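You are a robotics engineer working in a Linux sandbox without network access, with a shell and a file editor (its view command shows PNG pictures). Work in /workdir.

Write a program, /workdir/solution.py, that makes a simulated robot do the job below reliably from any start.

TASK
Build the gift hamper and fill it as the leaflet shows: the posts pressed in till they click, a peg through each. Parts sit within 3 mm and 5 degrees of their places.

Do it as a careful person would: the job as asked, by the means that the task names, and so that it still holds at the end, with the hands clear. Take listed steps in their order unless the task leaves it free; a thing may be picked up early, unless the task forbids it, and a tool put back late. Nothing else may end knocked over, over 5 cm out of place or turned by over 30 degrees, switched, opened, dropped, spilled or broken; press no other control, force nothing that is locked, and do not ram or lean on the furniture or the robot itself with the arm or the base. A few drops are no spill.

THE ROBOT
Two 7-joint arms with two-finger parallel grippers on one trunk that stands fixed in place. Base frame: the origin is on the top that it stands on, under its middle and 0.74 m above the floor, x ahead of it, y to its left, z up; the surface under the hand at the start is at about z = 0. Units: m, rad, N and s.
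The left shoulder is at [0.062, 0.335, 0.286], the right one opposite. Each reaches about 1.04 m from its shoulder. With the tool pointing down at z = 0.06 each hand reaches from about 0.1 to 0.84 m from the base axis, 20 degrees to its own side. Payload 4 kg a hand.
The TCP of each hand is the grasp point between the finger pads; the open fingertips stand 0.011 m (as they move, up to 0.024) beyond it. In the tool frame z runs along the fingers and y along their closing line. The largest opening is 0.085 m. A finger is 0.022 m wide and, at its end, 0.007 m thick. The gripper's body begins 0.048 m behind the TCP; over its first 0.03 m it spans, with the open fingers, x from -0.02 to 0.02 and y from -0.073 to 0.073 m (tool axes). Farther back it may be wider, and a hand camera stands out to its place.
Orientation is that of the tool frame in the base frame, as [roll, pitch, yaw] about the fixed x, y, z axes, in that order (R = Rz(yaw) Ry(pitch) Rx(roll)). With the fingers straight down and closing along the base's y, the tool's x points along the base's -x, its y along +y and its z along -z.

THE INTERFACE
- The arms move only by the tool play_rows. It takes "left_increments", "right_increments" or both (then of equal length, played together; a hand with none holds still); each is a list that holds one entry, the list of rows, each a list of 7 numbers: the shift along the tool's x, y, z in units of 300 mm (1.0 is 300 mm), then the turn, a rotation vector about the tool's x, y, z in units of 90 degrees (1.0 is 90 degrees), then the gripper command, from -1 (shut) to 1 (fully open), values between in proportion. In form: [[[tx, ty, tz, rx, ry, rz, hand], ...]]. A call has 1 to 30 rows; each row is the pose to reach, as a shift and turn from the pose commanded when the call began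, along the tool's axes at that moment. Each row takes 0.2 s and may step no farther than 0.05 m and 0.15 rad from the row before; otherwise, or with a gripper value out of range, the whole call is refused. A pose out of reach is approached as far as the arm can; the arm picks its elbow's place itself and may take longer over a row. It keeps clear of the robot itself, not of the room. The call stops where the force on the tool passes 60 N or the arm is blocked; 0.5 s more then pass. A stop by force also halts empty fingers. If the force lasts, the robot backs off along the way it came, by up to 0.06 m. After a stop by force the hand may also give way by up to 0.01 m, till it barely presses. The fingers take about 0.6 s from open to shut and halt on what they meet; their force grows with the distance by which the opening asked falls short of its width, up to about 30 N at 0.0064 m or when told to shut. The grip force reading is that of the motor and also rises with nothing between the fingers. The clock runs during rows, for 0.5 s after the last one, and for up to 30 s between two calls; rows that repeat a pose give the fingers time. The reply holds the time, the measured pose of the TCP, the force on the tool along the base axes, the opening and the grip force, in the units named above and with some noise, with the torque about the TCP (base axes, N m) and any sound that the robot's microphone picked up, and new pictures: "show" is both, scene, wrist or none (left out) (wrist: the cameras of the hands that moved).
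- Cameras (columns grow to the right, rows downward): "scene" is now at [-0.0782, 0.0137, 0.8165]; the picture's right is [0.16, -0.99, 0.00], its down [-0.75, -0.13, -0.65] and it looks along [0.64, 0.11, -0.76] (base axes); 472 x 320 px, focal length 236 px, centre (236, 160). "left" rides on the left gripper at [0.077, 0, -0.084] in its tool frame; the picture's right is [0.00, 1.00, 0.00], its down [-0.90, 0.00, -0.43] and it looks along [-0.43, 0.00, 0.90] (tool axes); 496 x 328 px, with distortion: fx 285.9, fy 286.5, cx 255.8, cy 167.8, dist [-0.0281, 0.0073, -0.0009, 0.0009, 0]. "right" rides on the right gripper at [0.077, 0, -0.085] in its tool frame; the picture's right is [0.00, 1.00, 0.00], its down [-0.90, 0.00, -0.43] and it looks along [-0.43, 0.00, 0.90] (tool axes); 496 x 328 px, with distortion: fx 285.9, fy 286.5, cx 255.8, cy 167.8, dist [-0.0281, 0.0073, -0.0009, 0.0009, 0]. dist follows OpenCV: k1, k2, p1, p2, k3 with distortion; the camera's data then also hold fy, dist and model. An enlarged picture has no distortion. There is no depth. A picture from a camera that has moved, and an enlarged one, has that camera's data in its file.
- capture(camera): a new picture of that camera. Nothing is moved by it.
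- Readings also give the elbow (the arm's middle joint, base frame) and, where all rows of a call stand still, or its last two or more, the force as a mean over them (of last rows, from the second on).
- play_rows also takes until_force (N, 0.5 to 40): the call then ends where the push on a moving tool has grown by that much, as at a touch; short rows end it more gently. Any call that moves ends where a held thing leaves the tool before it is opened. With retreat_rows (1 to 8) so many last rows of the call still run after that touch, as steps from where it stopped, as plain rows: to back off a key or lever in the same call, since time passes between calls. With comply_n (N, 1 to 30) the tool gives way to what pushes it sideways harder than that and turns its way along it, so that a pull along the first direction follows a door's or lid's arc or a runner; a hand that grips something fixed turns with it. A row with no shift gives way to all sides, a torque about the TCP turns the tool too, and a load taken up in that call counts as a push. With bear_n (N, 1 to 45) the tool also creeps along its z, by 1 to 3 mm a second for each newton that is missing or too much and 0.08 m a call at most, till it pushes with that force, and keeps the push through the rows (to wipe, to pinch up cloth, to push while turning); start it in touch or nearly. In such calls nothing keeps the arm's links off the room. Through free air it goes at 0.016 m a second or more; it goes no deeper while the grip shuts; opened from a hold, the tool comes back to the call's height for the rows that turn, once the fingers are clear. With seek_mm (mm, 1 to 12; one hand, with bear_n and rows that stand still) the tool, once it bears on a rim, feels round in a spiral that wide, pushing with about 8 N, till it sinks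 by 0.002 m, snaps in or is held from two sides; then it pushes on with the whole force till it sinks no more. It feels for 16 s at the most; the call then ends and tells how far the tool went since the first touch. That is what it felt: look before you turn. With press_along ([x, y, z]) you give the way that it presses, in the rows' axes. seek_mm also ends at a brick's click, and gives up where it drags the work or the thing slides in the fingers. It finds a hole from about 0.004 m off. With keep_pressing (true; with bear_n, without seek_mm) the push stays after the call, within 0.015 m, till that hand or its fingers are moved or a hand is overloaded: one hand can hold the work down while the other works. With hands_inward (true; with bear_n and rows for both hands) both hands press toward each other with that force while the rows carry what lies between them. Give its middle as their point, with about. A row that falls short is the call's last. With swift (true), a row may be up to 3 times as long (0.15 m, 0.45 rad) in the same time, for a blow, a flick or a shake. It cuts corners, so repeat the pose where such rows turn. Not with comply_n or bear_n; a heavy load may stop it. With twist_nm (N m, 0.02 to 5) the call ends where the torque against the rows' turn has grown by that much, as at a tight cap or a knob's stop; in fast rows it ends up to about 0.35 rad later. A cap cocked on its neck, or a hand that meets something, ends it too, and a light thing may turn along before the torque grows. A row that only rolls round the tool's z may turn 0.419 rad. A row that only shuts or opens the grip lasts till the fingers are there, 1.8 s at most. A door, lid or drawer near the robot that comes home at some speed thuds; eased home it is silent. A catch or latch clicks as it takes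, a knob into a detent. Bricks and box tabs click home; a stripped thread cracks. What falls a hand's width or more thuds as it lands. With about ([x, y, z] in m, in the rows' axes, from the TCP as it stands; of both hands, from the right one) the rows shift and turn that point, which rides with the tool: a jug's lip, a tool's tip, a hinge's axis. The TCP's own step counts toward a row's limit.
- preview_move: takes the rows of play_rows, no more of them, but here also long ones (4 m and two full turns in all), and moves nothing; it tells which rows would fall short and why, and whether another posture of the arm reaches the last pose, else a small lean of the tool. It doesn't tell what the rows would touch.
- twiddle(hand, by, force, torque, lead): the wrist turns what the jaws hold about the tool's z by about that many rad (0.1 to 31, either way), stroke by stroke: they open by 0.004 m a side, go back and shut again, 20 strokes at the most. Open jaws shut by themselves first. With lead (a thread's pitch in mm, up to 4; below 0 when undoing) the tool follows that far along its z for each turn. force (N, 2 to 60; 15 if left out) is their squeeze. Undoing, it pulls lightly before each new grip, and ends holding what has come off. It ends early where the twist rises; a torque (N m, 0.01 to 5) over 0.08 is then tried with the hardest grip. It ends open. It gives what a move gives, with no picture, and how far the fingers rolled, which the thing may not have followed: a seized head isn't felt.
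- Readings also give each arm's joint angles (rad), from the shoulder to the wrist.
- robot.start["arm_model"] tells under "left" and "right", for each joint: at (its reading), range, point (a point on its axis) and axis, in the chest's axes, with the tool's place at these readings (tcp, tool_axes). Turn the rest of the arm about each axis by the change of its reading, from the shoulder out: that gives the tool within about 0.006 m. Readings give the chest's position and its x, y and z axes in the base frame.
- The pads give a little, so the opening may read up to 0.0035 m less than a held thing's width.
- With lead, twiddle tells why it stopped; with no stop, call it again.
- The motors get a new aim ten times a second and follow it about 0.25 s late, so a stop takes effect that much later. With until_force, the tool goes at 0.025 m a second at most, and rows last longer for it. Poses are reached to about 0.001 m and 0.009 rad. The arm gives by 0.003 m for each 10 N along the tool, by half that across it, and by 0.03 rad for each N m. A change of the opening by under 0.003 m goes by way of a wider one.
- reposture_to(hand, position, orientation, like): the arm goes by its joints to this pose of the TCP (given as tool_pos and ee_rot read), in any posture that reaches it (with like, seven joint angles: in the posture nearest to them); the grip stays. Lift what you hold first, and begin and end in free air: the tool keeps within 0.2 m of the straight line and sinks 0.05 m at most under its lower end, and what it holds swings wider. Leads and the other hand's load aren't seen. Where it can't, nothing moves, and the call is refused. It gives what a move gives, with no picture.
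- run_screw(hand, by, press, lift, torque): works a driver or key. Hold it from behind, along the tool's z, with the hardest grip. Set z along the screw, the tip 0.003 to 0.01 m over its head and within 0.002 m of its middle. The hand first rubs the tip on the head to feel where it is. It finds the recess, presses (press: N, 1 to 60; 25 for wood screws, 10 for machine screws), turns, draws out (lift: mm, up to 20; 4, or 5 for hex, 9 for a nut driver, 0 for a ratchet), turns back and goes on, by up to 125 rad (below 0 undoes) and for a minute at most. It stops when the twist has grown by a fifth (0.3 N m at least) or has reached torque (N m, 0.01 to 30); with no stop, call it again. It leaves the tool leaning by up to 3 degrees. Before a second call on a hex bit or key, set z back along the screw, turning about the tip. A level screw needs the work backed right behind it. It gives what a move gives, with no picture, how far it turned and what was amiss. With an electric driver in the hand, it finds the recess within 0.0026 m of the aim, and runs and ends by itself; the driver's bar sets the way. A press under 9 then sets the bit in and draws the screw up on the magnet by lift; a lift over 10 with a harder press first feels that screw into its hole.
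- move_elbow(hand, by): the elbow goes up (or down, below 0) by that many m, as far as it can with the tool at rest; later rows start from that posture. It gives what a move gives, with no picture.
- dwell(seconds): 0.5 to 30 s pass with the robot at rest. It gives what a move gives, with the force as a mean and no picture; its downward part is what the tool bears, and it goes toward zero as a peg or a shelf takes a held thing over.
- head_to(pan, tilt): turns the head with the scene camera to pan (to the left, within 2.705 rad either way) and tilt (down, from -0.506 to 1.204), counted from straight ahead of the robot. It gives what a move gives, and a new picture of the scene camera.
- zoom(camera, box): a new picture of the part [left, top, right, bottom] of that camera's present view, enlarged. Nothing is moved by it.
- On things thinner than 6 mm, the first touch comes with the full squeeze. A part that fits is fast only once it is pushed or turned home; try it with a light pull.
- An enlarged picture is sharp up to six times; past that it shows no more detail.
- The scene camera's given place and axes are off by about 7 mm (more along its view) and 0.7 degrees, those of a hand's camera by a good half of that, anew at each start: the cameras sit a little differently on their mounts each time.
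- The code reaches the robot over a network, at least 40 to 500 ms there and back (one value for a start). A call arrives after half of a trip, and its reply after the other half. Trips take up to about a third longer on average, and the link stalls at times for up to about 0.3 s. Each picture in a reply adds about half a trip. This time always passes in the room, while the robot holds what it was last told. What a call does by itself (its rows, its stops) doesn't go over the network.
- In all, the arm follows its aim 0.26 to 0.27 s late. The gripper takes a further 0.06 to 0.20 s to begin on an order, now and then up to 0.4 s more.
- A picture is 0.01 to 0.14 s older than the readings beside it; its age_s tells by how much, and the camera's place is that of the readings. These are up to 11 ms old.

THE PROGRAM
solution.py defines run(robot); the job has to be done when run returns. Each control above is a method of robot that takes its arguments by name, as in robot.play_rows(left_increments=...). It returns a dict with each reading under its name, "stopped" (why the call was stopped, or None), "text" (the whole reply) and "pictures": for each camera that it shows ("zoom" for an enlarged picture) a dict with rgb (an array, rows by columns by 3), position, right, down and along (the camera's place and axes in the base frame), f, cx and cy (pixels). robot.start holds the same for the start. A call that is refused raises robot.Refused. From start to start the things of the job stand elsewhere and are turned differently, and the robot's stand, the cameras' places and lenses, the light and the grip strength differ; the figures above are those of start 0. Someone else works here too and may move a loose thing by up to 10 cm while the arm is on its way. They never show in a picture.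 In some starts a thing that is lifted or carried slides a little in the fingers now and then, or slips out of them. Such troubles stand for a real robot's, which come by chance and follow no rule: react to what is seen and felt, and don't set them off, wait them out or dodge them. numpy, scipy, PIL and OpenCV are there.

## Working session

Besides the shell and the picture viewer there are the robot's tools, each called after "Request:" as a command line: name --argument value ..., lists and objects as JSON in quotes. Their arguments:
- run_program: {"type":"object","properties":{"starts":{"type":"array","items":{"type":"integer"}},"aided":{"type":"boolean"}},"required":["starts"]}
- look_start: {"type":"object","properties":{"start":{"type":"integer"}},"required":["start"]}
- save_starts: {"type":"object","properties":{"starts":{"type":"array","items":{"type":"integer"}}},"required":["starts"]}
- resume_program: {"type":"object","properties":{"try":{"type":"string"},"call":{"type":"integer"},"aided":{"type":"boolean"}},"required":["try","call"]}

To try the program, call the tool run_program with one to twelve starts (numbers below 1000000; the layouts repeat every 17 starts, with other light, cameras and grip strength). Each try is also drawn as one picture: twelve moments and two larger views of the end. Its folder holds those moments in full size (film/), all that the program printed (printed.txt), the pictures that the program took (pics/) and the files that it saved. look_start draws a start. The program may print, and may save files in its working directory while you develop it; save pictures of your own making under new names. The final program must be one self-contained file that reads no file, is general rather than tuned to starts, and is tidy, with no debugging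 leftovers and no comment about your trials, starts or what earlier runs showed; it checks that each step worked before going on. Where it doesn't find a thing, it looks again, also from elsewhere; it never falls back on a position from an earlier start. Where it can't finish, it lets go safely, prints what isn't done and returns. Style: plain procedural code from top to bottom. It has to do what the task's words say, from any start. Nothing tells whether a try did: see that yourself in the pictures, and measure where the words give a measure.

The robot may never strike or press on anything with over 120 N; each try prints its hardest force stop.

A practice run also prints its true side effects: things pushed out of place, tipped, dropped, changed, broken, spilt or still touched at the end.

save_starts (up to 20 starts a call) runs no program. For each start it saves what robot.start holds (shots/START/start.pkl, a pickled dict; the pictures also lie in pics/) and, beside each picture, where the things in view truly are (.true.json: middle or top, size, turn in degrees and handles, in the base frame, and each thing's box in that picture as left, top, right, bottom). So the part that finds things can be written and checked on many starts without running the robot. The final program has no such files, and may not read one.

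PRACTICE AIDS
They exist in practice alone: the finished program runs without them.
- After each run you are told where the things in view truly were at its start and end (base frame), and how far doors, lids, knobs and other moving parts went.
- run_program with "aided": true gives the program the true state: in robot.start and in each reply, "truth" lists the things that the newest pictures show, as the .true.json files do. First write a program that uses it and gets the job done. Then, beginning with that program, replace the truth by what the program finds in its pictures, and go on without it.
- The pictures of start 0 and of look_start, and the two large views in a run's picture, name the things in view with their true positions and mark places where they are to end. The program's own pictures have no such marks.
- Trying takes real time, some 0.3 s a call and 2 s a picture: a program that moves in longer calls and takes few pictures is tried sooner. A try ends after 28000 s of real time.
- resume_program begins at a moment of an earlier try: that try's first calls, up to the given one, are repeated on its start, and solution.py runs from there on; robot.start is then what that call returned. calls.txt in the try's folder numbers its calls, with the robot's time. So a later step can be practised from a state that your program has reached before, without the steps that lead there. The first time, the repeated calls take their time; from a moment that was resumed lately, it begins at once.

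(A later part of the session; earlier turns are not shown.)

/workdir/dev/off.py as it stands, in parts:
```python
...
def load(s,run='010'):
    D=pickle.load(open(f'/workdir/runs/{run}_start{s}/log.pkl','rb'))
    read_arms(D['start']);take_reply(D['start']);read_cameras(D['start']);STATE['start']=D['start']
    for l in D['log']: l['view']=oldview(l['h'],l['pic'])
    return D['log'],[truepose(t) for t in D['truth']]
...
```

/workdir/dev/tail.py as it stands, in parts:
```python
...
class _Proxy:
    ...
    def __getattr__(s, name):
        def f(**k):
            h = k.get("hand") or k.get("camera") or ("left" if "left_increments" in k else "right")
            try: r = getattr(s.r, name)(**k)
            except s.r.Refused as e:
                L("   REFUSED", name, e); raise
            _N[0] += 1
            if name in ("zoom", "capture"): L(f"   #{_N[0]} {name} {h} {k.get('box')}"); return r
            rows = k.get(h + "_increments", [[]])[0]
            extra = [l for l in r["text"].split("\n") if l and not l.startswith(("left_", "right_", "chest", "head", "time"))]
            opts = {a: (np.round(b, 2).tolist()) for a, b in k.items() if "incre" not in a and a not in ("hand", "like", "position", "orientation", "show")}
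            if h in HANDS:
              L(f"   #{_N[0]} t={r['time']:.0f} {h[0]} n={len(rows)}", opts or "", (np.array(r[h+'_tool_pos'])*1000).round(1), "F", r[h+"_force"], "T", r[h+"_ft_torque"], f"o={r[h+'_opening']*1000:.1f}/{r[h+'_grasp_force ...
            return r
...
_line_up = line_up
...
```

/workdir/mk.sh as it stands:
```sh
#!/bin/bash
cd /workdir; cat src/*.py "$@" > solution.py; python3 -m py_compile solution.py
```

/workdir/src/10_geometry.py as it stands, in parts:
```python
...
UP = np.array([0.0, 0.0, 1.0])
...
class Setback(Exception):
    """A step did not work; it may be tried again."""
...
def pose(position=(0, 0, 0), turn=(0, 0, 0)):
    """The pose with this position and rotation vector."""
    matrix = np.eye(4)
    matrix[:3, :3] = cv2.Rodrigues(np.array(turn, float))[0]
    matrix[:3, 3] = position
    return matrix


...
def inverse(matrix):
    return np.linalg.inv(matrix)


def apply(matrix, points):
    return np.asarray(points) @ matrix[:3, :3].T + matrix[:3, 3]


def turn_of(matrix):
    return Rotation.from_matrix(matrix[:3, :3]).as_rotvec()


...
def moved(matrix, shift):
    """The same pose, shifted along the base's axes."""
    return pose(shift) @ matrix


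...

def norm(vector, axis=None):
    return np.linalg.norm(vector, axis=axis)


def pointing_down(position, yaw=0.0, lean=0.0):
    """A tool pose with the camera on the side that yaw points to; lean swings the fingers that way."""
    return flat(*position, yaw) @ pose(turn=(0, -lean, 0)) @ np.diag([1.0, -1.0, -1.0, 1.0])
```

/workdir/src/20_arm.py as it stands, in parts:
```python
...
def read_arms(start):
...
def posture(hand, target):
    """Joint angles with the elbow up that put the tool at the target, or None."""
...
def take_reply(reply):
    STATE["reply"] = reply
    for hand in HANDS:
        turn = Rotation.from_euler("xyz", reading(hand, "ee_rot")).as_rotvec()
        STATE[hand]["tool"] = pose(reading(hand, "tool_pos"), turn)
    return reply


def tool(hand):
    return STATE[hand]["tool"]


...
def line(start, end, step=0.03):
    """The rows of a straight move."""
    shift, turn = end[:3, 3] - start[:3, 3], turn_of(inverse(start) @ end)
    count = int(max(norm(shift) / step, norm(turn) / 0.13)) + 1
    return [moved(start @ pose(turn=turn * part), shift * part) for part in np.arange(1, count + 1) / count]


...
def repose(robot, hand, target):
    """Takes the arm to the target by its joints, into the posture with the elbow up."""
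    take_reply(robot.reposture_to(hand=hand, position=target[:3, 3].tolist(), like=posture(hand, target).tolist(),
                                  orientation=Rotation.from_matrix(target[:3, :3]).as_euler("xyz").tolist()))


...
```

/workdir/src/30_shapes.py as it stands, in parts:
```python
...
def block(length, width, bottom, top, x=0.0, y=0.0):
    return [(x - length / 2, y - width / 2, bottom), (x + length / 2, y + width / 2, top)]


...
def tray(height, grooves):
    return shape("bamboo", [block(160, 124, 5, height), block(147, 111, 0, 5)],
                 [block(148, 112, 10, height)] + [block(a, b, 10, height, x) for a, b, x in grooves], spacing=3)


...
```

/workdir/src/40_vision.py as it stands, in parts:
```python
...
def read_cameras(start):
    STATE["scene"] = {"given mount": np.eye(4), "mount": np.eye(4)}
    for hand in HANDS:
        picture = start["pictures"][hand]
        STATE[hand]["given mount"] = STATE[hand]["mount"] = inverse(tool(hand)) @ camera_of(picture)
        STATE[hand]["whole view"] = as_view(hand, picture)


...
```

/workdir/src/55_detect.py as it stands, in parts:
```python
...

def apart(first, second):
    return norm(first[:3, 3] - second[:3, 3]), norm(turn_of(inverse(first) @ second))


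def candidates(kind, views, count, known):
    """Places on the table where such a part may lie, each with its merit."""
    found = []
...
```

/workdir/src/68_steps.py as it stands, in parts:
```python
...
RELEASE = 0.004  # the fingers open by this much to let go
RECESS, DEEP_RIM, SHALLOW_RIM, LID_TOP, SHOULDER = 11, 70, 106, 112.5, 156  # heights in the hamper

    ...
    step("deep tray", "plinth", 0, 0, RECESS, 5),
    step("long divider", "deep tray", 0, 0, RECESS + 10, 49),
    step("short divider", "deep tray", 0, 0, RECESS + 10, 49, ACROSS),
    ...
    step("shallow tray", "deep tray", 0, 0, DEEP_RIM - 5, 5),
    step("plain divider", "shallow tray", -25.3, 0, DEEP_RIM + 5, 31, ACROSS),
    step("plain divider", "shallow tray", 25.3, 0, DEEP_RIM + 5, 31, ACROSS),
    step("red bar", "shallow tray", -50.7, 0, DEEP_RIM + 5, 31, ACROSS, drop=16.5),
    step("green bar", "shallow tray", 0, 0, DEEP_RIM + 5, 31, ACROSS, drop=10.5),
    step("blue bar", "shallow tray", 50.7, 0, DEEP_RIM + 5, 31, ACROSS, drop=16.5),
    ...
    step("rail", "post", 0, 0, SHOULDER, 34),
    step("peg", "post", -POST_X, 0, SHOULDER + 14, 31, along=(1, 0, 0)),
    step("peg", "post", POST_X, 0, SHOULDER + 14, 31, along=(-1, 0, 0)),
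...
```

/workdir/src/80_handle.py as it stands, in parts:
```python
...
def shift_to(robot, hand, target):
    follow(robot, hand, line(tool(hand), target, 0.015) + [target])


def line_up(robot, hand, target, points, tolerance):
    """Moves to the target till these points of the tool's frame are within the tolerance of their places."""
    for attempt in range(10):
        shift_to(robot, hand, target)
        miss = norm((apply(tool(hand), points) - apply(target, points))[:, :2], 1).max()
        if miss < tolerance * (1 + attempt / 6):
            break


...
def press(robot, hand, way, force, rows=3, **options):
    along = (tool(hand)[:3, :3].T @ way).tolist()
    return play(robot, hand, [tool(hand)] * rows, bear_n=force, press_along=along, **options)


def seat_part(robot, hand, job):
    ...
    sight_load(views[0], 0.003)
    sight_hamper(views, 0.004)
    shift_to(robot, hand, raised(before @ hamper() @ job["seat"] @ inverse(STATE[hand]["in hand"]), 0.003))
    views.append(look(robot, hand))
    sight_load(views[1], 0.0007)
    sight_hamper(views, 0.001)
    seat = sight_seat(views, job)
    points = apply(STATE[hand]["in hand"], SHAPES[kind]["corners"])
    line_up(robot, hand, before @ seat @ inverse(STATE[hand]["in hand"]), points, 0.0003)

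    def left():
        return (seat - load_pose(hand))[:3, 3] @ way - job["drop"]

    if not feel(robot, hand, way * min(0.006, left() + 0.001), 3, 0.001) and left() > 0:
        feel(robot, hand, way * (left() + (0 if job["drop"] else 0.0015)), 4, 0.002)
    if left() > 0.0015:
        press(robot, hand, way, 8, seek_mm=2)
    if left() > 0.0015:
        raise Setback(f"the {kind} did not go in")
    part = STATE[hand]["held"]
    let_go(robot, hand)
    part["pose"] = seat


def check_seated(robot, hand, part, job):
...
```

```bash
cd /workdir && cut -c1-230 runs/011_start0/log.txt | sed -n 1,125p
```

```text
   #1 t=11 l n=0  [580.3 519.9 340.4] F [-0.1, 0.9, -0.8] T [-0.03, 0.0, 0.02] o=85.3/0 j3=0.04
   #2 t=21 r n=0  [580.3   0.4 340. ] F [0.0, -0.1, -0.4] T [0.0, -0.02, 0.01] o=85.3/0 j3=0.01
   #3 t=22 l n=2  [580.2 520.4 340.3] F [-0.2, -0.2, 0.5] T [0.01, -0.02, -0.01] o=85.3/0 j3=0.04 left joints allow a turn about the tool's z of: [3.491, -3.84]
   #4 zoom left [0, 0, 496, 328]
   #5 t=24 r n=2  [579.6  -0.7 340.1] F [0.2, -0.2, 0.1] T [0.02, -0.02, -0.02] o=85.3/0 j3=0.00 right joints allow a turn about the tool's z of: [2.967, -4.189]
   #6 zoom right [0, 0, 496, 328]
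   #7 t=27 r n=11  [ 580.7 -278.8  341.9] F [0.4, -0.6, -0.2] T [-0.02, 0.0, 0.01] o=85.3/0 j3=0.04 right joints allow a turn about the tool's z of: [3.142, -4.014]
   #8 zoom right [0, 0, 496, 328]
   #9 t=31 l n=10  [577.9 258.8 338.6] F [-0.4, 0.4, 0.2] T [0.0, 0.05, 0.03] o=85.3/0 j3=-0.05 left joints allow a turn about the tool's z of: [4.014, -2.967]
   #10 zoom left [0, 0, 496, 328]
STEP 0 deep tray call 10 cpu 9
 > take deep tray left cost=0.0 open=26 grasp=[  0.   -59.    63.05] [3141.6    0.     0. ]
   #11 t=40 l n=1  [577.9 259.  338.6] F [-0.5, 0.1, -0.5] T [0.01, 0.0, 0.04] o=25.6/0 j3=-0.05 left joints allow a turn about the tool's z of: [4.014, -2.967]
   #12 t=45 l n=21  [545.  391.7 124.7] F [0.3, 0.6, -0.3] T [0.01, 0.0, 0.02] o=25.6/0 j3=0.34 left joints allow a turn about the tool's z of: [5.585, -2.269]
   #13 zoom left [0, 0, 466, 308]
  fit[0] deep tray v[13] su=0.95 col=0.92 d=[-0.83 -0.09 -0.  ] [-0. -0. -1.] at [490.9 373.8  -0. ]
   #14 t=48 l n=4  [547.9 390.2  93.3] F [-0.1, -0.1, 0.8] T [-0.01, 0.0, 0.0] o=25.6/0 j3=0.32 left joints allow a turn about the tool's z of: [5.585, -2.269]
   #15 zoom left [0, 0, 496, 328]
  fit[1] deep tray v[15] su=0.81 col=0.93 d=[ 0.14 -0.02 -0.  ] [ 0.   0.  -0.6] at [490.9 373.9  -0. ]
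   #16 t=50 l n=2  [548.  390.4  93.2] F [0.4, 0.2, 0.1] T [-0.02, 0.01, 0.02] o=25.6/0 j3=0.31 left joints allow a turn about the tool's z of: [5.585, -2.269]
   #17 t=51 l n=2  [547.9 391.2  93. ] F [-0.2, 0.1, -0.7] T [0.0, 0.01, -0.01] o=25.6/0 j3=0.32 left joints allow a turn about the tool's z of: [5.585, -2.269]
   #18 t=52 l n=2  [548.  390.5  92.7] F [-0.2, -0.5, 1.1] T [-0.01, -0.01, 0.03] o=25.6/0 j3=0.32 left joints allow a turn about the tool's z of: [5.585, -2.269]
  lined up [-0.22  0.49  0.35] [-1.6  0.  -2.5]
   #19 t=55 l n=10 {'until_force': 5} [548.3 390.4  62.2] F [0.8, -0.5, 0.0] T [0.01, -0.02, -0.01] o=25.6/0 j3=0.30 left joints allow a turn about the tool's z of: [5.585, -2.269]
   #20 t=56 l n=1  [548.3 390.4  62.1] F [-0.1, -0.4, 0.6] T [-0.03, 0.05, -0.08] o=6.0/30 j3=0.30 left joints allow a turn about the tool's z of: [5.585, -2.269]
   #21 t=58 l n=7  [546.7 390.5 123.7] F [-0.3, 0.2, -2.4] T [0.03, -0.13, 0.0] o=6.0/30 j3=0.34 left joints allow a turn about the tool's z of: [5.585, -2.269]
   #22 zoom left [0, 0, 496, 328]
  fit[2] deep tray v[22] su=0.85 col=0.90 d=[-0.3  -0.47 -1.35] [ -8.8 -13.9  -2.9] at [490.9 374.3  59.6]
 > seat_part deep tray
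   #23 t=62 l n=11  [569.4 138.  117.4] F [-0.3, -0.2, -2.7] T [0.01, -0.15, -0.01] o=6.0/29 j3=0.30 left joints allow a turn about the tool's z of: [5.934, -1.571]
   #24 zoom left [0, 0, 496, 328]
  fit[3] deep tray v[24] su=0.85 col=0.90 d=[ 0.34 -0.21 -0.79] [-4.8 -5.2 -0.4] at [511.1 127.4  53.3]
  fit[4] hamper v[24] su=0.83 col=1.00 d=[-0.    0.12 -0.  ] [-0.  0.  2.] at [511.8 127.1  -0. ]
   #25 t=64 l n=4  [568.5 138.8  84.1] F [-0.1, 0.4, -2.0] T [0.01, -0.11, 0.0] o=6.0/29 j3=0.29 left joints allow a turn about the tool's z of: [5.934, -1.571]
   #26 zoom left [0, 0, 496, 328]
  fit[5] deep tray v[26] su=0.86 col=0.87 d=[-0.05 -0.01 -0.01] [-0.3  0.5 -0.1] at [510.4 127.6  20.7]
  fit[6] hamper v[24, 26] su=0.79 col=1.00 d=[-0.   -0.02  0.01] [-0.  -0.  -0.6] at [511.8 127.1   0. ]
  fit[7] plinth v[24, 26] su=0.79 col=0.65 d=[0.   0.01 0.  ] [-0.  -0.  -0.1] at [511.8 127.1   0. ]
   #27 t=66 l n=2  [569.4 139.6  81.3] F [-0.4, -0.9, -1.7] T [0.0, -0.09, 0.01] o=6.0/29 j3=0.29 left joints allow a turn about the tool's z of: [5.934, -1.571]
   #28 t=68 l n=2  [570.1 138.8  81. ] F [0.5, 0.7, -2.0] T [0.03, -0.1, 0.04] o=6.0/29 j3=0.29 left joints allow a turn about the tool's z of: [5.934, -1.571]
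   #29 t=69 l n=2  [570.5 138.5  82. ] F [0.2, -0.6, -2.2] T [0.01, -0.12, 0.05] o=6.0/29 j3=0.29 left joints allow a turn about the tool's z of: [5.934, -1.571]
   #30 t=70 l n=2  [570.1 139.   81.3] F [-0.3, -0.7, -2.4] T [0.01, -0.13, 0.01] o=6.0/29 j3=0.29 left joints allow a turn about the tool's z of: [5.934, -1.571]
   #31 t=71 l n=2  [569.3 139.   81.7] F [-0.1, -0.1, -1.2] T [0.04, -0.13, 0.03] o=6.0/29 j3=0.29 left joints allow a turn about the tool's z of: [5.934, -1.571]
   #32 t=73 l n=2  [570.2 139.2  81.4] F [0.4, -0.3, -2.0] T [0.02, -0.12, -0.01] o=6.0/29 j3=0.29 left joints allow a turn about the tool's z of: [5.934, -1.571]
   #33 t=74 l n=2  [569.5 138.6  81.4] F [1.0, 0.0, -2.1] T [0.02, -0.12, -0.03] o=6.0/30 j3=0.29 left joints allow a turn about the tool's z of: [5.934, -1.571]
   #34 t=75 l n=2  [570.6 138.6  80.9] F [0.2, 0.1, -2.5] T [0.01, -0.11, 0.03] o=6.0/29 j3=0.30 left joints allow a turn about the tool's z of: [5.934, -1.571]
   #35 t=76 l n=2  [569.7 138.7  82.2] F [0.1, -0.1, -1.3] T [0.02, -0.14, 0.0] o=6.0/29 j3=0.29 left joints allow a turn about the tool's z of: [5.934, -1.571]
  lined up [-0.16 -0.15 -0.76] [-5.3 -6.5  1.5]
   #36 t=78 l n=7 {'until_force': 3} [569.4 138.4  75.4] F [0.9, -0.4, -2.4] T [-0.02, -0.11, 0.01] o=6.0/29 j3=0.27 left joints allow a turn about the tool's z of: [5.934, -1.745]
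   #37 t=80 l n=2 {'until_force': 4} [569.7 138.2  74.5] F [-0.2, -0.2, -0.2] T [0.09, -0.09, -0.02] o=6.0/29 j3=0.27 left joints allow a turn about the tool's z of: [5.934, -1.745]
 > let_go
   #38 t=81 l n=1  [569.4 139.4  73.5] F [0.0, -0.6, -0.5] T [-0.03, -0.02, 0.02] o=10.4/0 j3=0.27 left joints allow a turn about the tool's z of: [5.934, -1.745]
   #39 t=83 l n=6  [569.  137.8 133.2] F [0.0, -0.5, -0.7] T [0.0, 0.02, -0.01] o=10.4/0 j3=0.29 left joints allow a turn about the tool's z of: [5.934, -1.571]
 > check_seated deep tray deep tray
   #40 zoom left [0, 0, 496, 328]
  fit[8] hamper v[40] su=0.75 col=1.00 d=[ 0.    0.16 -0.07] [-0.   0.  -2.2] at [511.6 127.1  -0.1]
  fit[9] deep tray v[40] su=0.87 col=0.89 d=[-0.37  0.22 -0.02] [ 1.  -1.4  0.7] at [511.5 126.7  10.9]
STEP 1 long divider call 40 cpu 10
 > take long divider left cost=0.0 open=13 grasp=[ 0.  0. 39.] [3141.6    0.     0. ]
   #41 t=86 l n=1  [569.2 138.1 132.7] F [-0.8, 0.5, 0.5] T [0.02, 0.05, 0.01] o=12.9/0 j3=0.29 left joints allow a turn about the tool's z of: [5.934, -1.571]
   #42 t=88 l n=7  [654.8  86.7 104.3] F [0.2, 0.3, -0.2] T [0.03, -0.02, -0.05] o=12.9/0 j3=0.28 left joints allow a turn about the tool's z of: [5.585, -1.396]
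   #43 zoom left [19, 0, 469, 297]
  fit[10] long divider v[43] su=0.90 col=0.91 d=[-0.83 -0.19  0.  ] [ 0.  -0.  -0.6] at [653.9  87.3   5. ]
   #44 t=90 l n=4  [653.2  87.1  70.2] F [0.8, 0.8, -0.1] T [0.01, 0.01, -0.03] o=12.9/0 j3=0.27 left joints allow a turn about the tool's z of: [5.585, -1.396]
   #45 zoom left [0, 0, 496, 328]
  fit[11] long divider v[45] su=0.90 col=0.92 d=[ 0.04 -0.41  0.  ] [ 0.  -0.   1.2] at [654.3  87.3   5. ]
   #46 t=92 l n=2  [654.5  87.7  70.6] F [-0.4, -0.2, 0.0] T [0.02, 0.01, 0.02] o=12.9/0 j3=0.28 left joints allow a turn about the tool's z of: [5.585, -1.396]
  lined up [ 0.34  0.21 -0.6 ] [-1.6 -0.   2.1]
   #47 t=95 l n=9 {'until_force': 5} [653.7  88.5  43.1] F [-0.9, 1.0, 0.1] T [0.02, -0.02, -0.01] o=12.9/0 j3=0.27 left joints allow a turn about the tool's z of: [5.585, -1.396]
   #48 t=96 l n=1  [653.7  88.5  43.2] F [-0.4, 0.4, -0.1] T [-0.01, 0.02, 0.01] o=4.2/26 j3=0.27 left joints allow a turn about the tool's z of: [5.585, -1.396]
   #49 t=98 l n=7  [654.8  86.6 104.2] F [0.1, 0.6, -0.6] T [0.01, 0.01, 0.0] o=4.2/27 j3=0.28 left joints allow a turn about the tool's z of: [5.585, -1.396]
   #50 zoom left [0, 0, 496, 328]
  fit[12] long divider v[50] su=0.70 col=0.91 d=[-0.09 -0.1   0.41] [-2.3 -5.5 -1.2] at [654.8  85.5  66.1]
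 > seat_part long divider
   #51 t=102 l n=9  [512.1 129.7 143.9] F [-0.8, -0.7, -0.8] T [-0.01, 0.02, -0.01] o=4.2/26 j3=0.32 left joints allow a turn about the tool's z of: [6.109, -1.745]
   #52 zoom left [0, 0, 496, 328]
  fit[13] long divider v[52] su=0.90 col=0.87 d=[0.76 0.25 2.15] [ 19.4 -25.8   0.6] at [512.  129.  108.1]
  fit[14] hamper v[52] su=0.91 col=1.00 d=[-0.64  0.43 -0.18] [-0.3 -0.3  2.2] at [511.3 126.4  -0.2]
   #53 t=104 l n=4  [509.4 127.  111. ] F [0.3, 0.4, -0.4] T [0.0, 0.02, -0.03] o=4.2/27 j3=0.30 left joints allow a turn about the tool's z of: [6.109, -1.745]
   #54 zoom left [0, 0, 496, 328]
  fit[15] long divider v[54] su=0.87 col=0.88 d=[0.04 0.13 0.06] [ 3.1 -0.7 -0.5] at [510.4 125.6  75.5]
  fit[16] hamper v[52, 54] su=0.91 col=1.00 d=[ 0.07 -0.11 -0.24] [-0.6 -0.4 -0.2] at [511.4 126.5  -0.2]
  fit[17] deep tray v[52, 54] su=0.91 col=0.89 d=[ 0.   -0.   -0.01] [-0.1 -0.   0.1] at [511.4 126.5  10.8]
   #55 t=106 l n=2  [510.7 127.4 108.3] F [0.1, -1.1, 0.3] T [0.03, -0.05, 0.02] o=4.2/26 j3=0.30 left joints allow a turn about the tool's z of: [6.109, -1.745]
   #56 t=107 l n=2  [510.6 128.5 107.1] F [-0.5, 0.4, -0.3] T [-0.01, -0.02, -0.01] o=4.2/27 j3=0.29 left joints allow a turn about the tool's z of: [6.109, -1.745]
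   #57 t=108 l n=2  [510.8 127.4 107.3] F [0.4, -0.5, -1.1] T [0.01, -0.01, -0.03] o=4.2/27 j3=0.30 left joints allow a turn about the tool's z of: [6.109, -1.745]
   #58 t=110 l n=2  [510.7 127.5 107.3] F [-0.1, 0.0, -0.7] T [0.0, -0.03, 0.01] o=4.2/26 j3=0.30 left joints allow a turn about the tool's z of: [6.109, -1.745]
   #59 t=111 l n=2  [510.6 128.4 107.5] F [0.4, 0.4, 0.2] T [-0.01, 0.02, 0.01] o=4.2/27 j3=0.30 left joints allow a turn about the tool's z of: [6.109, -1.745]
  lined up [ 0.37  0.   -0.22] [0.2 1.6 0.7]
   #60 t=113 l n=6 {'until_force': 3} [510.8 128.9 100.8] F [0.0, 0.1, -0.3] T [0.03, -0.02, 0.01] o=4.2/27 j3=0.30 left joints allow a turn about the tool's z of: [6.109, -1.745]
   #61 t=118 l n=23 {'until_force': 4} [510.4 128.3  58.4] F [1.1, -0.4, 2.6] T [0.2, 0.02, 0.0] o=4.2/26 j3=0.28 left joints allow a turn about the tool's z of: [6.109, -1.745]
   #62 t=136 l n=3 {'bear_n': 8, 'press_along': [0.02, -0.02, 1.0], 'seek_mm': 2} [510.1 128.3  57.6] F [-1.1, -1.1, 7.7] T [-0.13, 0.05, 0.04] o=4.2/27 j3=0.28 left joints allow a turn about the tool's z of: [6.109, -1.745] the l
 > let_go
   #63 t=138 l n=1  [509.8 128.6  57.6] F [0.4, -0.2, -0.1] T [0.02, -0.01, -0.06] o=7.8/0 j3=0.28 left joints allow a turn about the tool's z of: [6.109, -1.745]
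   #64 t=139 l n=5  [510.7 129.5 112.9] F [0.8, 0.7, 0.1] T [0.02, -0.01, 0.02] o=7.8/0 j3=0.32 left joints allow a turn about the tool's z of: [6.109, -1.745]
 > check_seated long divider long divider
   #65 zoom left [0, 0, 496, 328]
  fit[18] hamper v[65] su=0.89 col=1.00 d=[ 0.08  0.18 -0.01] [-0.  -0.4  4.3] at [511.2 126.5  -0. ]
  fit[19] long divider v[65] su=0.76 col=0.88 d=[ 0.43 -0.2  -0.17] [2.2 0.3 1.1] at [511.4 127.   20.8]
STEP 2 short divider call 65 cpu 11
 > take short divider left cost=0.0 open=13 grasp=[-17.   0.  39.] [   0.  3141.6    0. ]
   #66 t=141 l n=1  [510.6 129.7 112.4] F [-0.3, -0.1, 0.0] T [-0.02, 0.01, -0.01] o=12.8/0 j3=0.32 left joints allow a turn about the tool's z of: [6.109, -1.745]
   #67 t=148 l n=28  [669.8  77.3 130.8] F [-0.1, -0.1, 0.1] T [0.0, 0.04, 0.0] o=12.8/0 j3=-0.33 left joints allow a turn about the tool's z of: [2.618, -4.014]
   #68 t=150 l n=5  [680.8  71.7 103.8] F [-0.2, -0.5, 0.4] T [0.01, 0.0, 0.02] o=12.8/0 j3=-0.38 left joints allow a turn about the tool's z of: [2.269, -4.363]
   #69 zoom left [58, 51, 434, 299]
  fit[20] short divider v[69] su=0.86 col=0.92 d=[-0.28 -1.11  0.  ] [-0.   0.   0.1] at [680.7  89.7   5. ]
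   #70 t=152 l n=4  [681.1  73.9  70.3] F [0.2, -0.3, -0.7] T [0.02, -0.01, 0.0] o=12.8/0 j3=-0.37 left joints allow a turn about the tool's z of: [2.269, -4.363]
   #71 zoom left [39, 58, 446, 328]
  fit[21] short divider v[71] su=0.87 col=0.93 d=[0.03 0.26 0.  ] [-0.  0.  0.] at [680.5  89.7   5. ]
   #72 t=154 l n=2  [682.   72.3  69.5] F [-0.7, -0.2, -0.9] T [-0.02, 0.02, 0.05] o=12.8/0 j3=-0.37 left joints allow a turn about the tool's z of: [2.269, -4.363]
  lined up [0.42 0.06 0.5 ] [-0.6  0.  -1.5]
   #73 t=156 l n=9 {'until_force': 5} [681.5  73.   43.2] F [0.8, 0.4, -0.1] T [0.0, -0.01, -0.01] o=12.8/0 j3=-0.36 left joints allow a turn about the tool's z of: [2.269, -4.363]
   #74 t=158 l n=1  [681.6  72.7  43.7] F [0.8, 0.5, 0.1] T [-0.01, -0.04, -0.01] o=4.0/26 j3=-0.36 left joints allow a turn about the tool's z of: [2.269, -4.363]
   #75 t=160 l n=7  [682.6  72.3 105.1] F [1.0, -0.1, 0.1] T [0.0, -0.02, 0.0] o=4.0/26 j3=-0.37 left joints allow a turn about the tool's z of: [2.269, -4.363]
   #76 zoom left [0, 0, 496, 328]
  fit[22] short divider v[76] su=0.82 col=0.82 d=[-0.06  0.29  0.07] [ 5.9  0.4 -1.8] at [681.2  89.4  66.1]
 > seat_part short divider
   #77 t=165 l n=19  [527.6 129.2 146.1] F [-0.2, 0.0, -0.5] T [0.01, -0.05, -0.03] o=4.0/26 j3=-0.05 left joints allow a turn about the tool's z of: [4.538, -3.316]
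   #78 zoom left [0, 0, 496, 328]
  fit[23] short divider v[78] su=0.78 col=0.86 d=[ 0.39 -0.55 -0.25] [-16.2  -8.8  -0.5] at [510.5 126.8 107.3]
  fit[24] hamper v[78] su=0.80 col=1.00 d=[ 0.19  0.19 -0.07] [ 0.7  0.2 -0.9] at [511.  126.7  -0.1]
   #79 t=168 l n=4  [527.6 129.2 116.1] F [-0.9, -1.3, 0.8] T [0.03, -0.01, -0.01] o=4.0/26 j3=-0.05 left joints allow a turn about the tool's z of: [4.538, -3.316]
   #80 zoom left [0, 0, 496, 328]
  fit[25] short divider v[80] su=0.73 col=0.86 d=[ 0.13 -0.15  0.03] [-2.1 -0.1 -0.5] at [511.2 126.1  76.9]
  fit[26] hamper v[78, 80] su=0.82 col=1.00 d=[-0.04  0.01 -0.07] [1.4 0.5 0.4] at [511.  126.7  -0.1]
```

```bash
cd /workdir && sed -i 's|if l and not l.startswith(("left_", "right_", "chest", "head", "time"))|if l and not l.startswith(("left_", "right_", "chest", "head", "time", "left joints", "right joints"))|' dev/tail.py && sed 's/left joints allow a turn about the tool.s z of: \[[^]]*\]//; s/right joints allow a turn about the tool.s z of: \[[^]]*\]//' runs/011_start0/log.txt | grep -n "" | sed -n '92p;126,190p' | cut -c1-420
```

```text
92:   #62 t=136 l n=3 {'bear_n': 8, 'press_along': [0.02, -0.02, 1.0], 'seek_mm': 2} [510.1 128.3  57.6] F [-1.1, -1.1, 7.7] T [-0.13, 0.05, 0.04] o=4.2/27 j3=0.28  the left tool went since the first touch: [0.0, 0.0001, -0.0006]
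126:  fit[27] deep tray v[78, 80] su=0.92 col=0.81 d=[0.   0.01 0.01] [0.2 0.  0.5] at [511.  126.7  10.9]
127:   #81 t=170 l n=2  [527.9 130.3 110.1] F [0.2, 0.7, 0.8] T [-0.02, 0.01, -0.04] o=4.0/26 j3=-0.05 
128:   #82 t=171 l n=2  [527.7 130.  111.1] F [-0.8, 0.0, -1.2] T [0.02, -0.04, 0.04] o=4.0/26 j3=-0.04 
129:   #83 t=172 l n=2  [527.7 129.8 110.8] F [-0.7, 0.2, -0.1] T [0.0, 0.05, -0.02] o=4.0/26 j3=-0.06 
130:   #84 t=173 l n=2  [527.9 130.  110.6] F [0.7, 0.1, 0.0] T [-0.03, 0.05, 0.01] o=4.0/26 j3=-0.05 
131:  lined up [ 0.01 -0.01  0.3 ] [2.3 4.2 0.4]
132:   #85 t=176 l n=7 {'until_force': 3} [527.7 130.1 104.1] F [0.5, 0.6, 0.0] T [0.0, 0.01, 0.0] o=4.0/26 j3=-0.05 
133:   #86 t=181 l n=23 {'until_force': 4} [528.2 129.8  59.2] F [-0.7, 0.7, 2.7] T [-0.04, 0.18, -0.01] o=4.0/26 j3=-0.04 
134: > let_go
135:   #87 t=183 l n=1  [528.  129.7  58. ] F [-0.1, 0.3, 0.7] T [-0.03, 0.0, -0.02] o=7.9/0 j3=-0.04 
136:   #88 t=184 l n=4  [527.3 131.6 119.2] F [-0.5, -0.2, 0.7] T [0.01, -0.03, 0.01] o=7.9/0 j3=-0.05 
137: > check_seated short divider short divider
138:   #89 zoom left [0, 0, 496, 328]
139:  fit[28] hamper v[89] su=0.81 col=1.00 d=[ 0.21 -0.3   0.03] [1.6 0.3 1. ] at [511.3 126.9   0. ]
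140:  fit[29] short divider v[89] su=0.85 col=0.93 d=[-0.01  0.08  0.04] [ 2.4 -0.1 -5.9] at [511.3 126.9  21.1]
141:STEP 3 pale jar call 89 cpu 12
142: > take pale jar left cost=1.3 open=54 grasp=[ 0.    0.   54.39] [ 2221.4 -2221.4     0. ]
143:   #90 t=187 l n=1  [527.3 131.4 118.1] F [0.2, -0.3, 0.7] T [-0.04, 0.0, 0.04] o=54.3/0 j3=-0.05 
144:   #91 t=192 l n=20  [760.2 311.  113.6] F [0.4, 0.2, -1.2] T [-0.04, -0.01, 0.01] o=54.3/0 j3=-0.39 
145:   #92 zoom left [126, 74, 366, 233]
146:  fit[30] pale jar v[92] su=0.66 col=0.99 d=[ 0.43 -1.64 -0.  ] [-0.  0.  0.] at [760.9 310.1  -0. ]
147:   #93 t=194 l n=4  [761.5 310.1  75.5] F [-0.5, -0.4, -0.5] T [0.02, 0.02, 0.02] o=54.3/0 j3=-0.38 
148:   #94 zoom left [108, 90, 383, 271]
149:  fit[31] pale jar v[94] su=0.69 col=0.99 d=[-0.06 -0.19  0.  ] [ 0.  0. -0.] at [760.9 309.9  -0. ]
150:   #95 t=196 l n=2  [759.9 309.8  75.5] F [0.1, 0.8, 0.3] T [0.0, 0.0, -0.02] o=54.3/0 j3=-0.38 
151:   #96 t=197 l n=2  [761.4 308.7  75.3] F [0.8, -0.7, 0.0] T [0.01, -0.03, 0.04] o=54.3/0 j3=-0.38 
152:   #97 t=198 l n=2  [760.8 311.1  74.3] F [0.6, 0.3, 0.3] T [0.0, 0.0, 0.02] o=54.3/0 j3=-0.38 
153:   #98 t=200 l n=2  [761.  310.   75.4] F [-0.3, -0.4, -0.4] T [-0.01, 0.02, 0.02] o=54.3/0 j3=-0.38 
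154:  lined up [-0.08 -0.14 -0.31] [ 1.6 -0.  -1.8]
155:   #99 t=202 l n=8 {'until_force': 5} [760.4 309.5  53.8] F [-0.4, -0.5, -0.2] T [0.0, -0.01, -0.01] o=54.3/0 j3=-0.38 
156:   #100 t=204 l n=1  [760.5 309.5  54.1] F [-0.3, 0.0, 0.2] T [-0.02, 0.0, -0.02] o=39.2/30 j3=-0.38 
157:   #101 t=206 l n=7  [759.6 310.6 113.7] F [0.7, 0.1, -0.9] T [-0.01, 0.0, 0.03] o=39.2/30 j3=-0.38 
158:   #102 zoom left [0, 0, 496, 328]
159:  fit[32] pale jar v[102] su=0.75 col=0.99 d=[ 0.09  0.14 -0.42] [-1.4  0.4 -0. ] at [760.1 311.4  59.2]
160: > seat_part pale jar
161:   #103 t=212 l n=20  [491.9  83.5 162.4] F [0.5, -0.3, -1.6] T [-0.02, -0.01, 0.02] o=39.2/30 j3=-0.09 
162:   #104 zoom left [0, 0, 496, 328]
163:  fit[33] pale jar v[104] su=0.74 col=0.99 d=[ 0.12  0.83 -1.43] [-26.9  -2.7  -0. ] at [490.4  83.6 105.9]
164:  fit[34] hamper v[104] su=0.93 col=1.00 d=[-0.19  0.05 -0.09] [ 0.2 -0.2  0. ] at [511.3 126.7  -0.1]
165:   #105 t=214 l n=4  [492.6  85.3 131.5] F [0.0, -0.3, -1.7] T [0.02, 0.01, 0.0] o=39.2/30 j3=-0.09 
166:   #106 zoom left [0, 0, 496, 328]
167:  fit[35] pale jar v[106] su=0.74 col=0.99 d=[ 0.04  0.04 -0.06] [-0.4 -0.4 -0. ] at [490.2  85.5  75.7]
168:  fit[36] hamper v[104, 106] su=0.94 col=1.00 d=[-0.01 -0.08  0.  ] [ 0.4 -0.3 -0.9] at [511.3 126.7   0. ]
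169:  fit[37] deep tray v[104, 106] su=0.93 col=0.73 d=[-0.   -0.01  0.  ] [ 0.1 -0.   0.4] at [511.3 126.7  11. ]
170:   #107 t=216 l n=2  [492.9  85.2 127.7] F [0.0, 0.4, -2.1] T [0.03, 0.03, -0.01] o=39.2/30 j3=-0.09 
171:   #108 t=217 l n=2  [492.5  84.9 127.1] F [0.2, 0.0, -1.2] T [-0.02, 0.01, 0.02] o=39.2/30 j3=-0.09 
172:   #109 t=218 l n=2  [492.4  86.  127.7] F [0.7, 0.6, -1.2] T [-0.04, -0.01, 0.0] o=39.2/29 j3=-0.10 
173:   #110 t=220 l n=2  [492.2  85.  128.3] F [-0.6, 0.1, -0.6] T [0.05, -0.03, 0.03] o=39.2/30 j3=-0.09 
174:   #111 t=221 l n=2  [493.6  85.2 127.8] F [-0.2, -0.5, -1.2] T [0.0, -0.03, -0.02] o=39.2/30 j3=-0.09 
175:   #112 t=222 l n=2  [492.5  85.1 128.6] F [0.0, -0.2, -1.3] T [0.03, 0.01, 0.02] o=39.2/30 j3=-0.09 
176:   #113 t=223 l n=2  [492.3  85.7 127.6] F [-0.1, -0.8, -1.3] T [0.01, 0.04, 0.01] o=39.2/30 j3=-0.09 
177:   #114 t=225 l n=2  [493.5  85.2 127.8] F [0.5, 0.7, -2.1] T [0.01, -0.02, 0.02] o=39.2/29 j3=-0.09 
178:   #115 t=226 l n=2  [492.2  85.3 128.5] F [0.5, -0.3, -1.4] T [-0.01, -0.01, 0.02] o=39.2/29 j3=-0.10 
179:   #116 t=227 l n=2  [493.3  85.6 128. ] F [0.0, 0.6, -0.7] T [0.0, 0.01, 0.0] o=39.2/29 j3=-0.09 
180:  lined up [ 0.47 -0.07 -0.06] [-3.4 -1.7 -4.5]
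181:   #117 t=229 l n=7 {'until_force': 3} [493.2  86.4 121.1] F [-0.3, 0.3, -0.6] T [-0.01, 0.01, 0.0] o=39.2/30 j3=-0.09 
182:   #118 t=235 l n=23 {'until_force': 4} [492.8  86.6  76.5] F [-0.4, 0.2, -1.5] T [-0.04, 0.01, -0.03] o=39.2/30 j3=-0.09 
183: > let_go
184:   #119 t=236 l n=1  [493.2  86.1  76.8] F [-0.3, -0.5, 0.6] T [0.01, 0.02, 0.01] o=43.2/0 j3=-0.09 
185:   #120 t=238 l n=5  [494.5  87.3 136.3] F [0.1, -0.1, 0.5] T [0.0, -0.02, -0.02] o=43.2/0 j3=-0.09 
186: > check_seated pale jar pale jar
187:   #121 zoom left [0, 0, 496, 328]
188:  fit[38] hamper v[121] su=0.92 col=1.00 d=[-0.71 -0.16 -0.17] [ 0.6 -2.  -0.3] at [511.6 126.1  -0.2]
189:  fit[39] pale jar v[121] su=0.89 col=0.99 d=[ 1.05 -1.54 -0.59] [1.4 1.2 0. ] at [491.3  85.6  20.2]
190:END call 121 cpu 13.363062425
```

```bash
cd /workdir && ls pics runs/006_start22/pics runs/006_start0/pics | head -60; cat runs/006_start22/solution.py | tail -25; python3 -c "
import pickle
d=pickle.load(open('shots/0/start.pkl','rb'));print(d.keys()); print(d['text'][:1500])"
```

```text
pics:
a.png
allscene.png
b.png
leaf.png
leaf2.png

runs/006_start0/pics:
000_left.json
000_left.png
000_right.json
000_right.png
000_scene.json
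000_scene.png
003_right.json
003_right.png
004_zoom.json
004_zoom.png
005_zoom.json
005_zoom.png
006_zoom.json
006_zoom.png
007_zoom.json
007_zoom.png
008_zoom.json
008_zoom.png
009_zoom.json
009_zoom.png

runs/006_start22/pics:
000_left.json
000_left.png
000_right.json
000_right.png
000_scene.json
000_scene.png
003_right.json
003_right.png
004_zoom.json
004_zoom.png
005_zoom.json
005_zoom.png
006_zoom.json
006_zoom.png
007_zoom.json
007_zoom.png
008_zoom.json
008_zoom.png
009_zoom.json
009_zoom.png
def repost(robot,h,p,R):
    q=best(h,p,R);print('like',q)
    S['r']=robot.reposture_to(hand=h,position=list(map(float,p)),orientation=list(Rot.from_matrix(R).as_euler('xyz')),like=list(map(float,q)))
    brief(h)
def brief(h):
    r=S['r']
    print(r['time'],h,r[h+'_tool_pos'],r[h+'_ee_rot'],'F',r[h+'_force'],'T',r[h+'_ft_torque'],'open',r[h+'_opening'],r[h+'_grasp_force'],'q',r[h+'_joint angles'],r['stopped'],[l for l in r['text'].split('\n') if not l.startswith(('left_','right_','chest','head','time'))])
def move(robot,h,p,R,g=1,show=None,**kw):
    st=S['r']
    p0=np.array(st[h+'_tool_pos']);R0=Rm(st[h+'_ee_rot'])
    d=R0.T@(np.array(p)-p0); w=Rot.from_matrix(R0.T@R).as_rotvec()
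    n=int(max(np.linalg.norm(d)/0.04,np.linalg.norm(w)/0.13))+1
    rows=[list(d*k/n/0.3)+list(w*k/n/(np.pi/2))+[g] for k in range(1,n+1)]
    kw[h+'_increments']=[rows]
    if show: kw['show']=show
    S['r']=robot.play_rows(**kw)
    brief(h)
    return S['r']
def run(robot):
    setup(robot.start)
    repost(robot,'right',[0.42,-0.17,0.3],down(np.pi,-0.55))
    r=robot.capture(camera='right')
    for y in (70,150):
      for x in (100,200,300):
        r=robot.zoom(camera='right',box=[x,y,x+135,y+90])
dict_keys(['stopped', 'text', 'time', 'left_tool_pos', 'left_ee_rot', 'left_force', 'left_ft_torque', 'left_opening', 'left_grasp_force', 'left_joint angles', 'left_elbow', 'right_tool_pos', 'right_ee_rot', 'right_force', 'right_ft_torque', 'right_opening', 'right_grasp_force', 'right_joint angles', 'right_elbow', 'chest position', 'chest axes', 'head pan, tilt', 'pictures', 'arm_model'])
time: 0.0
left_tool_pos: [0.4787, 0.4322, 0.2767]
left_ee_rot: [3.141, 0.0, -3.141]
left_force: [0.3, -0.9, 0.4]
left_ft_torque: [-0.03, -0.04, 0.04]
left_opening: 0.0853
left_grasp_force: 0.1
left_joint angles: [0.386, 0.405, 0.913, 1.593, -0.328, 1.306, -2.567]
left_elbow: [0.2222, 0.2737, 0.673]
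right_tool_pos: [0.4593, -0.0256, 0.2468]
right_ee_rot: [-3.141, 0.0, -3.141]
right_force: [0.1, -0.6, -0.3]
right_ft_torque: [0.04, -0.02, -0.01]
right_opening: 0.0853
right_grasp_force: 0.0
right_joint angles: [0.557, 0.511, -0.15, 1.381, 0.077, 1.255, 2.429]
right_elbow: [0.2364, -0.2274, 0.6514]
chest position: [0.0001, 0.0, 0.2857]
chest axes: [[1.0, -0.0002, 0.0], [0.0002, 1.0, 0.0], [0.0, 0.0, 1.0]]
head pan, tilt: [0.166, 0.862]
```

View /workdir/start0/pics/000_scene.png

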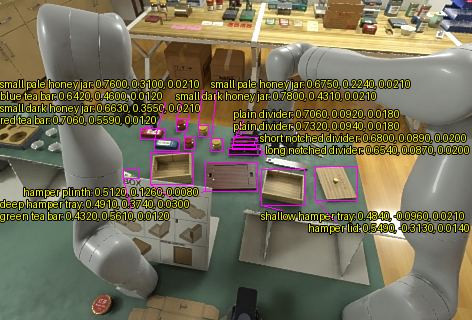

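```bash
cd /workdir && python3 - <<'E'
import re
def sub(f,a,b):
    s=open(f).read(); assert a in s,(f,a); open(f,'w').write(s.replace(a,b))
sub('src/30_shapes.py','[block(148, 112, 10, height)] + [block(a, b, 10, height, x)','[block(148, 112, 9, height)] + [block(a, b, 9, height, x)')
s=open('src/68_steps.py').read()
s=s.replace('RECESS, DEEP_RIM, SHALLOW_RIM, LID_TOP, SHOULDER = 11, 70, 106, 112.5, 156  # heights in the hamper','RECESS, DEEP_FLOOR, DEEP_RIM, SHALLOW_FLOOR, SHALLOW_RIM, SHOULDER = 11, 20, 70, 74, 106, 156  # heights in the hamper')
s=s.replace('RECESS + 10, 49','DEEP_FLOOR, 50').replace('DEEP_RIM + 5, 31','SHALLOW_FLOOR, 32').replace('drop=16.5','drop=17.5').replace('drop=10.5','drop=11.5').replace('SHOULDER + 14, 31','SHOULDER + 14.6, 31')
open('src/68_steps.py','w').write(s)
sub('src/80_handle.py','''def line_up(robot, hand, target, points, tolerance):
    """Moves to the target till these points of the tool's frame are within the tolerance of their places."""
    for attempt in range(10):
        shift_to(robot, hand, target)
        miss = norm((apply(tool(hand), points) - apply(target, points))[:, :2], 1).max()
        if miss < tolerance * (1 + attempt / 6):
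            break
''','''def line_up(robot, hand, target, points, tolerance, way=UP):
    """Moves to the target till these points of the tool's frame are in their places, seen along the way."""
    for attempt in range(10):
        shift_to(robot, hand, between(tool(hand), target, 0.7 if attempt else 1))
        miss = norm(np.cross(apply(tool(hand), points) - apply(target, points), way), 1).max()
        if miss < tolerance * (1 + attempt / 6):
            break
''')
sub('src/10_geometry.py','''def norm(vector''','''def between(start, end, part):
    """The pose this part of the way from the start to the end."""
    return moved(start @ pose(turn=part * turn_of(inverse(start) @ end)), part * (end - start)[:3, 3])


def norm(vector''')
sub('src/20_arm.py','''    shift, turn = end[:3, 3] - start[:3, 3], turn_of(inverse(start) @ end)
    count = int(max(norm(shift) / step, norm(turn) / 0.13)) + 1
    return [moved(start @ pose(turn=turn * part), shift * part) for part in np.arange(1, count + 1) / count]
''','''    count = int(np.max(np.divide(apart(start, end), (step, 0.13)))) + 1
    return [between(start, end, part) for part in np.arange(1, count + 1) / count]
''')
sub('src/55_detect.py','''def apart(first, second):
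    return norm(first[:3, 3] - second[:3, 3]), norm(turn_of(inverse(first) @ second))


''','')
sub('src/10_geometry.py','''def between(''','''def apart(first, second):
    """The distance and the angle between two poses."""
    return norm(first[:3, 3] - second[:3, 3]), norm(turn_of(inverse(first) @ second))


def between(''')
sub('src/80_handle.py','points, 0.0003)','points, 0.001 if "jar" in kind or "bar" in kind else 0.0003, way)')
sub('src/80_handle.py','''    if left() > 0.0015:
        press(robot, hand, way, 8, seek_mm=2)
    if left() > 0.0015:
        raise Setback(f"the {kind} did not go in")
''','''    if left() > 0.0015:
        press(robot, hand, way, 8, seek_mm=2)
    if kind == "post":
        press(robot, hand, way, 20, 8)
        press(robot, hand, way, 30, 8)
        press(robot, hand, way, 40, 8)
    if left() > 0.0015:
        raise Setback(f"the {kind} did not go in")
''')
sub('dev/tail.py','''def line_up(robot, hand, target, points, tolerance):
    _line_up(robot, hand, target, points, tolerance)
''','''def line_up(robot, hand, target, *a):
    _line_up(robot, hand, target, *a)
''')
E
cat > dev/leaf.py <<'E'

def dev_leaf(robot):
    read_arms(robot.start); take_reply(robot.start); read_cameras(robot.start)
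    repose(robot, "right", pointing_down((0.44, -0.17, 0.31), 0, -0.55))
    p = robot.zoom(camera="right", box=[70, 40, 450, 291])["pictures"]["zoom"]
    cv2.imwrite("leaf.png", np.asarray(p["rgb"])[..., ::-1])
E
cat > dev/x2.py <<'E'

_first_survey = first_survey
def first_survey(robot):
    repose(robot, "right", pointing_down((0.44, -0.17, 0.31), 0, -0.55))
    p = robot.zoom(camera="right", box=[70, 40, 450, 291])["pictures"]["zoom"]
    cv2.imwrite("leaf.png", np.asarray(p["rgb"])[..., ::-1])
    _first_survey(robot)
E
./mk.sh dev/tail.py dev/x2.py; python3 - <<'E'
exec(open('/workdir/dev/off.py').read())
import pickle
read_arms(pickle.load(open('/workdir/shots/0/start.pkl','rb')))
print(posture('right',pointing_down((0.44, -0.17, 0.31), 0, -0.55)),posture('right',pointing_down((0.42, -0.17, 0.3), 0, -0.55)))
E
```

```text
None [ 0.29508318  0.60292469  0.          1.1871555  -0.16004581  1.87856673 -0.30275956]
```

```bash
cd /workdir && sed -i 's/(0.44, -0.17, 0.31)/(0.42, -0.17, 0.3)/' dev/x2.py && rm dev/leaf.py && ./mk.sh dev/tail.py dev/x2.py
```

```text
(no output)
```

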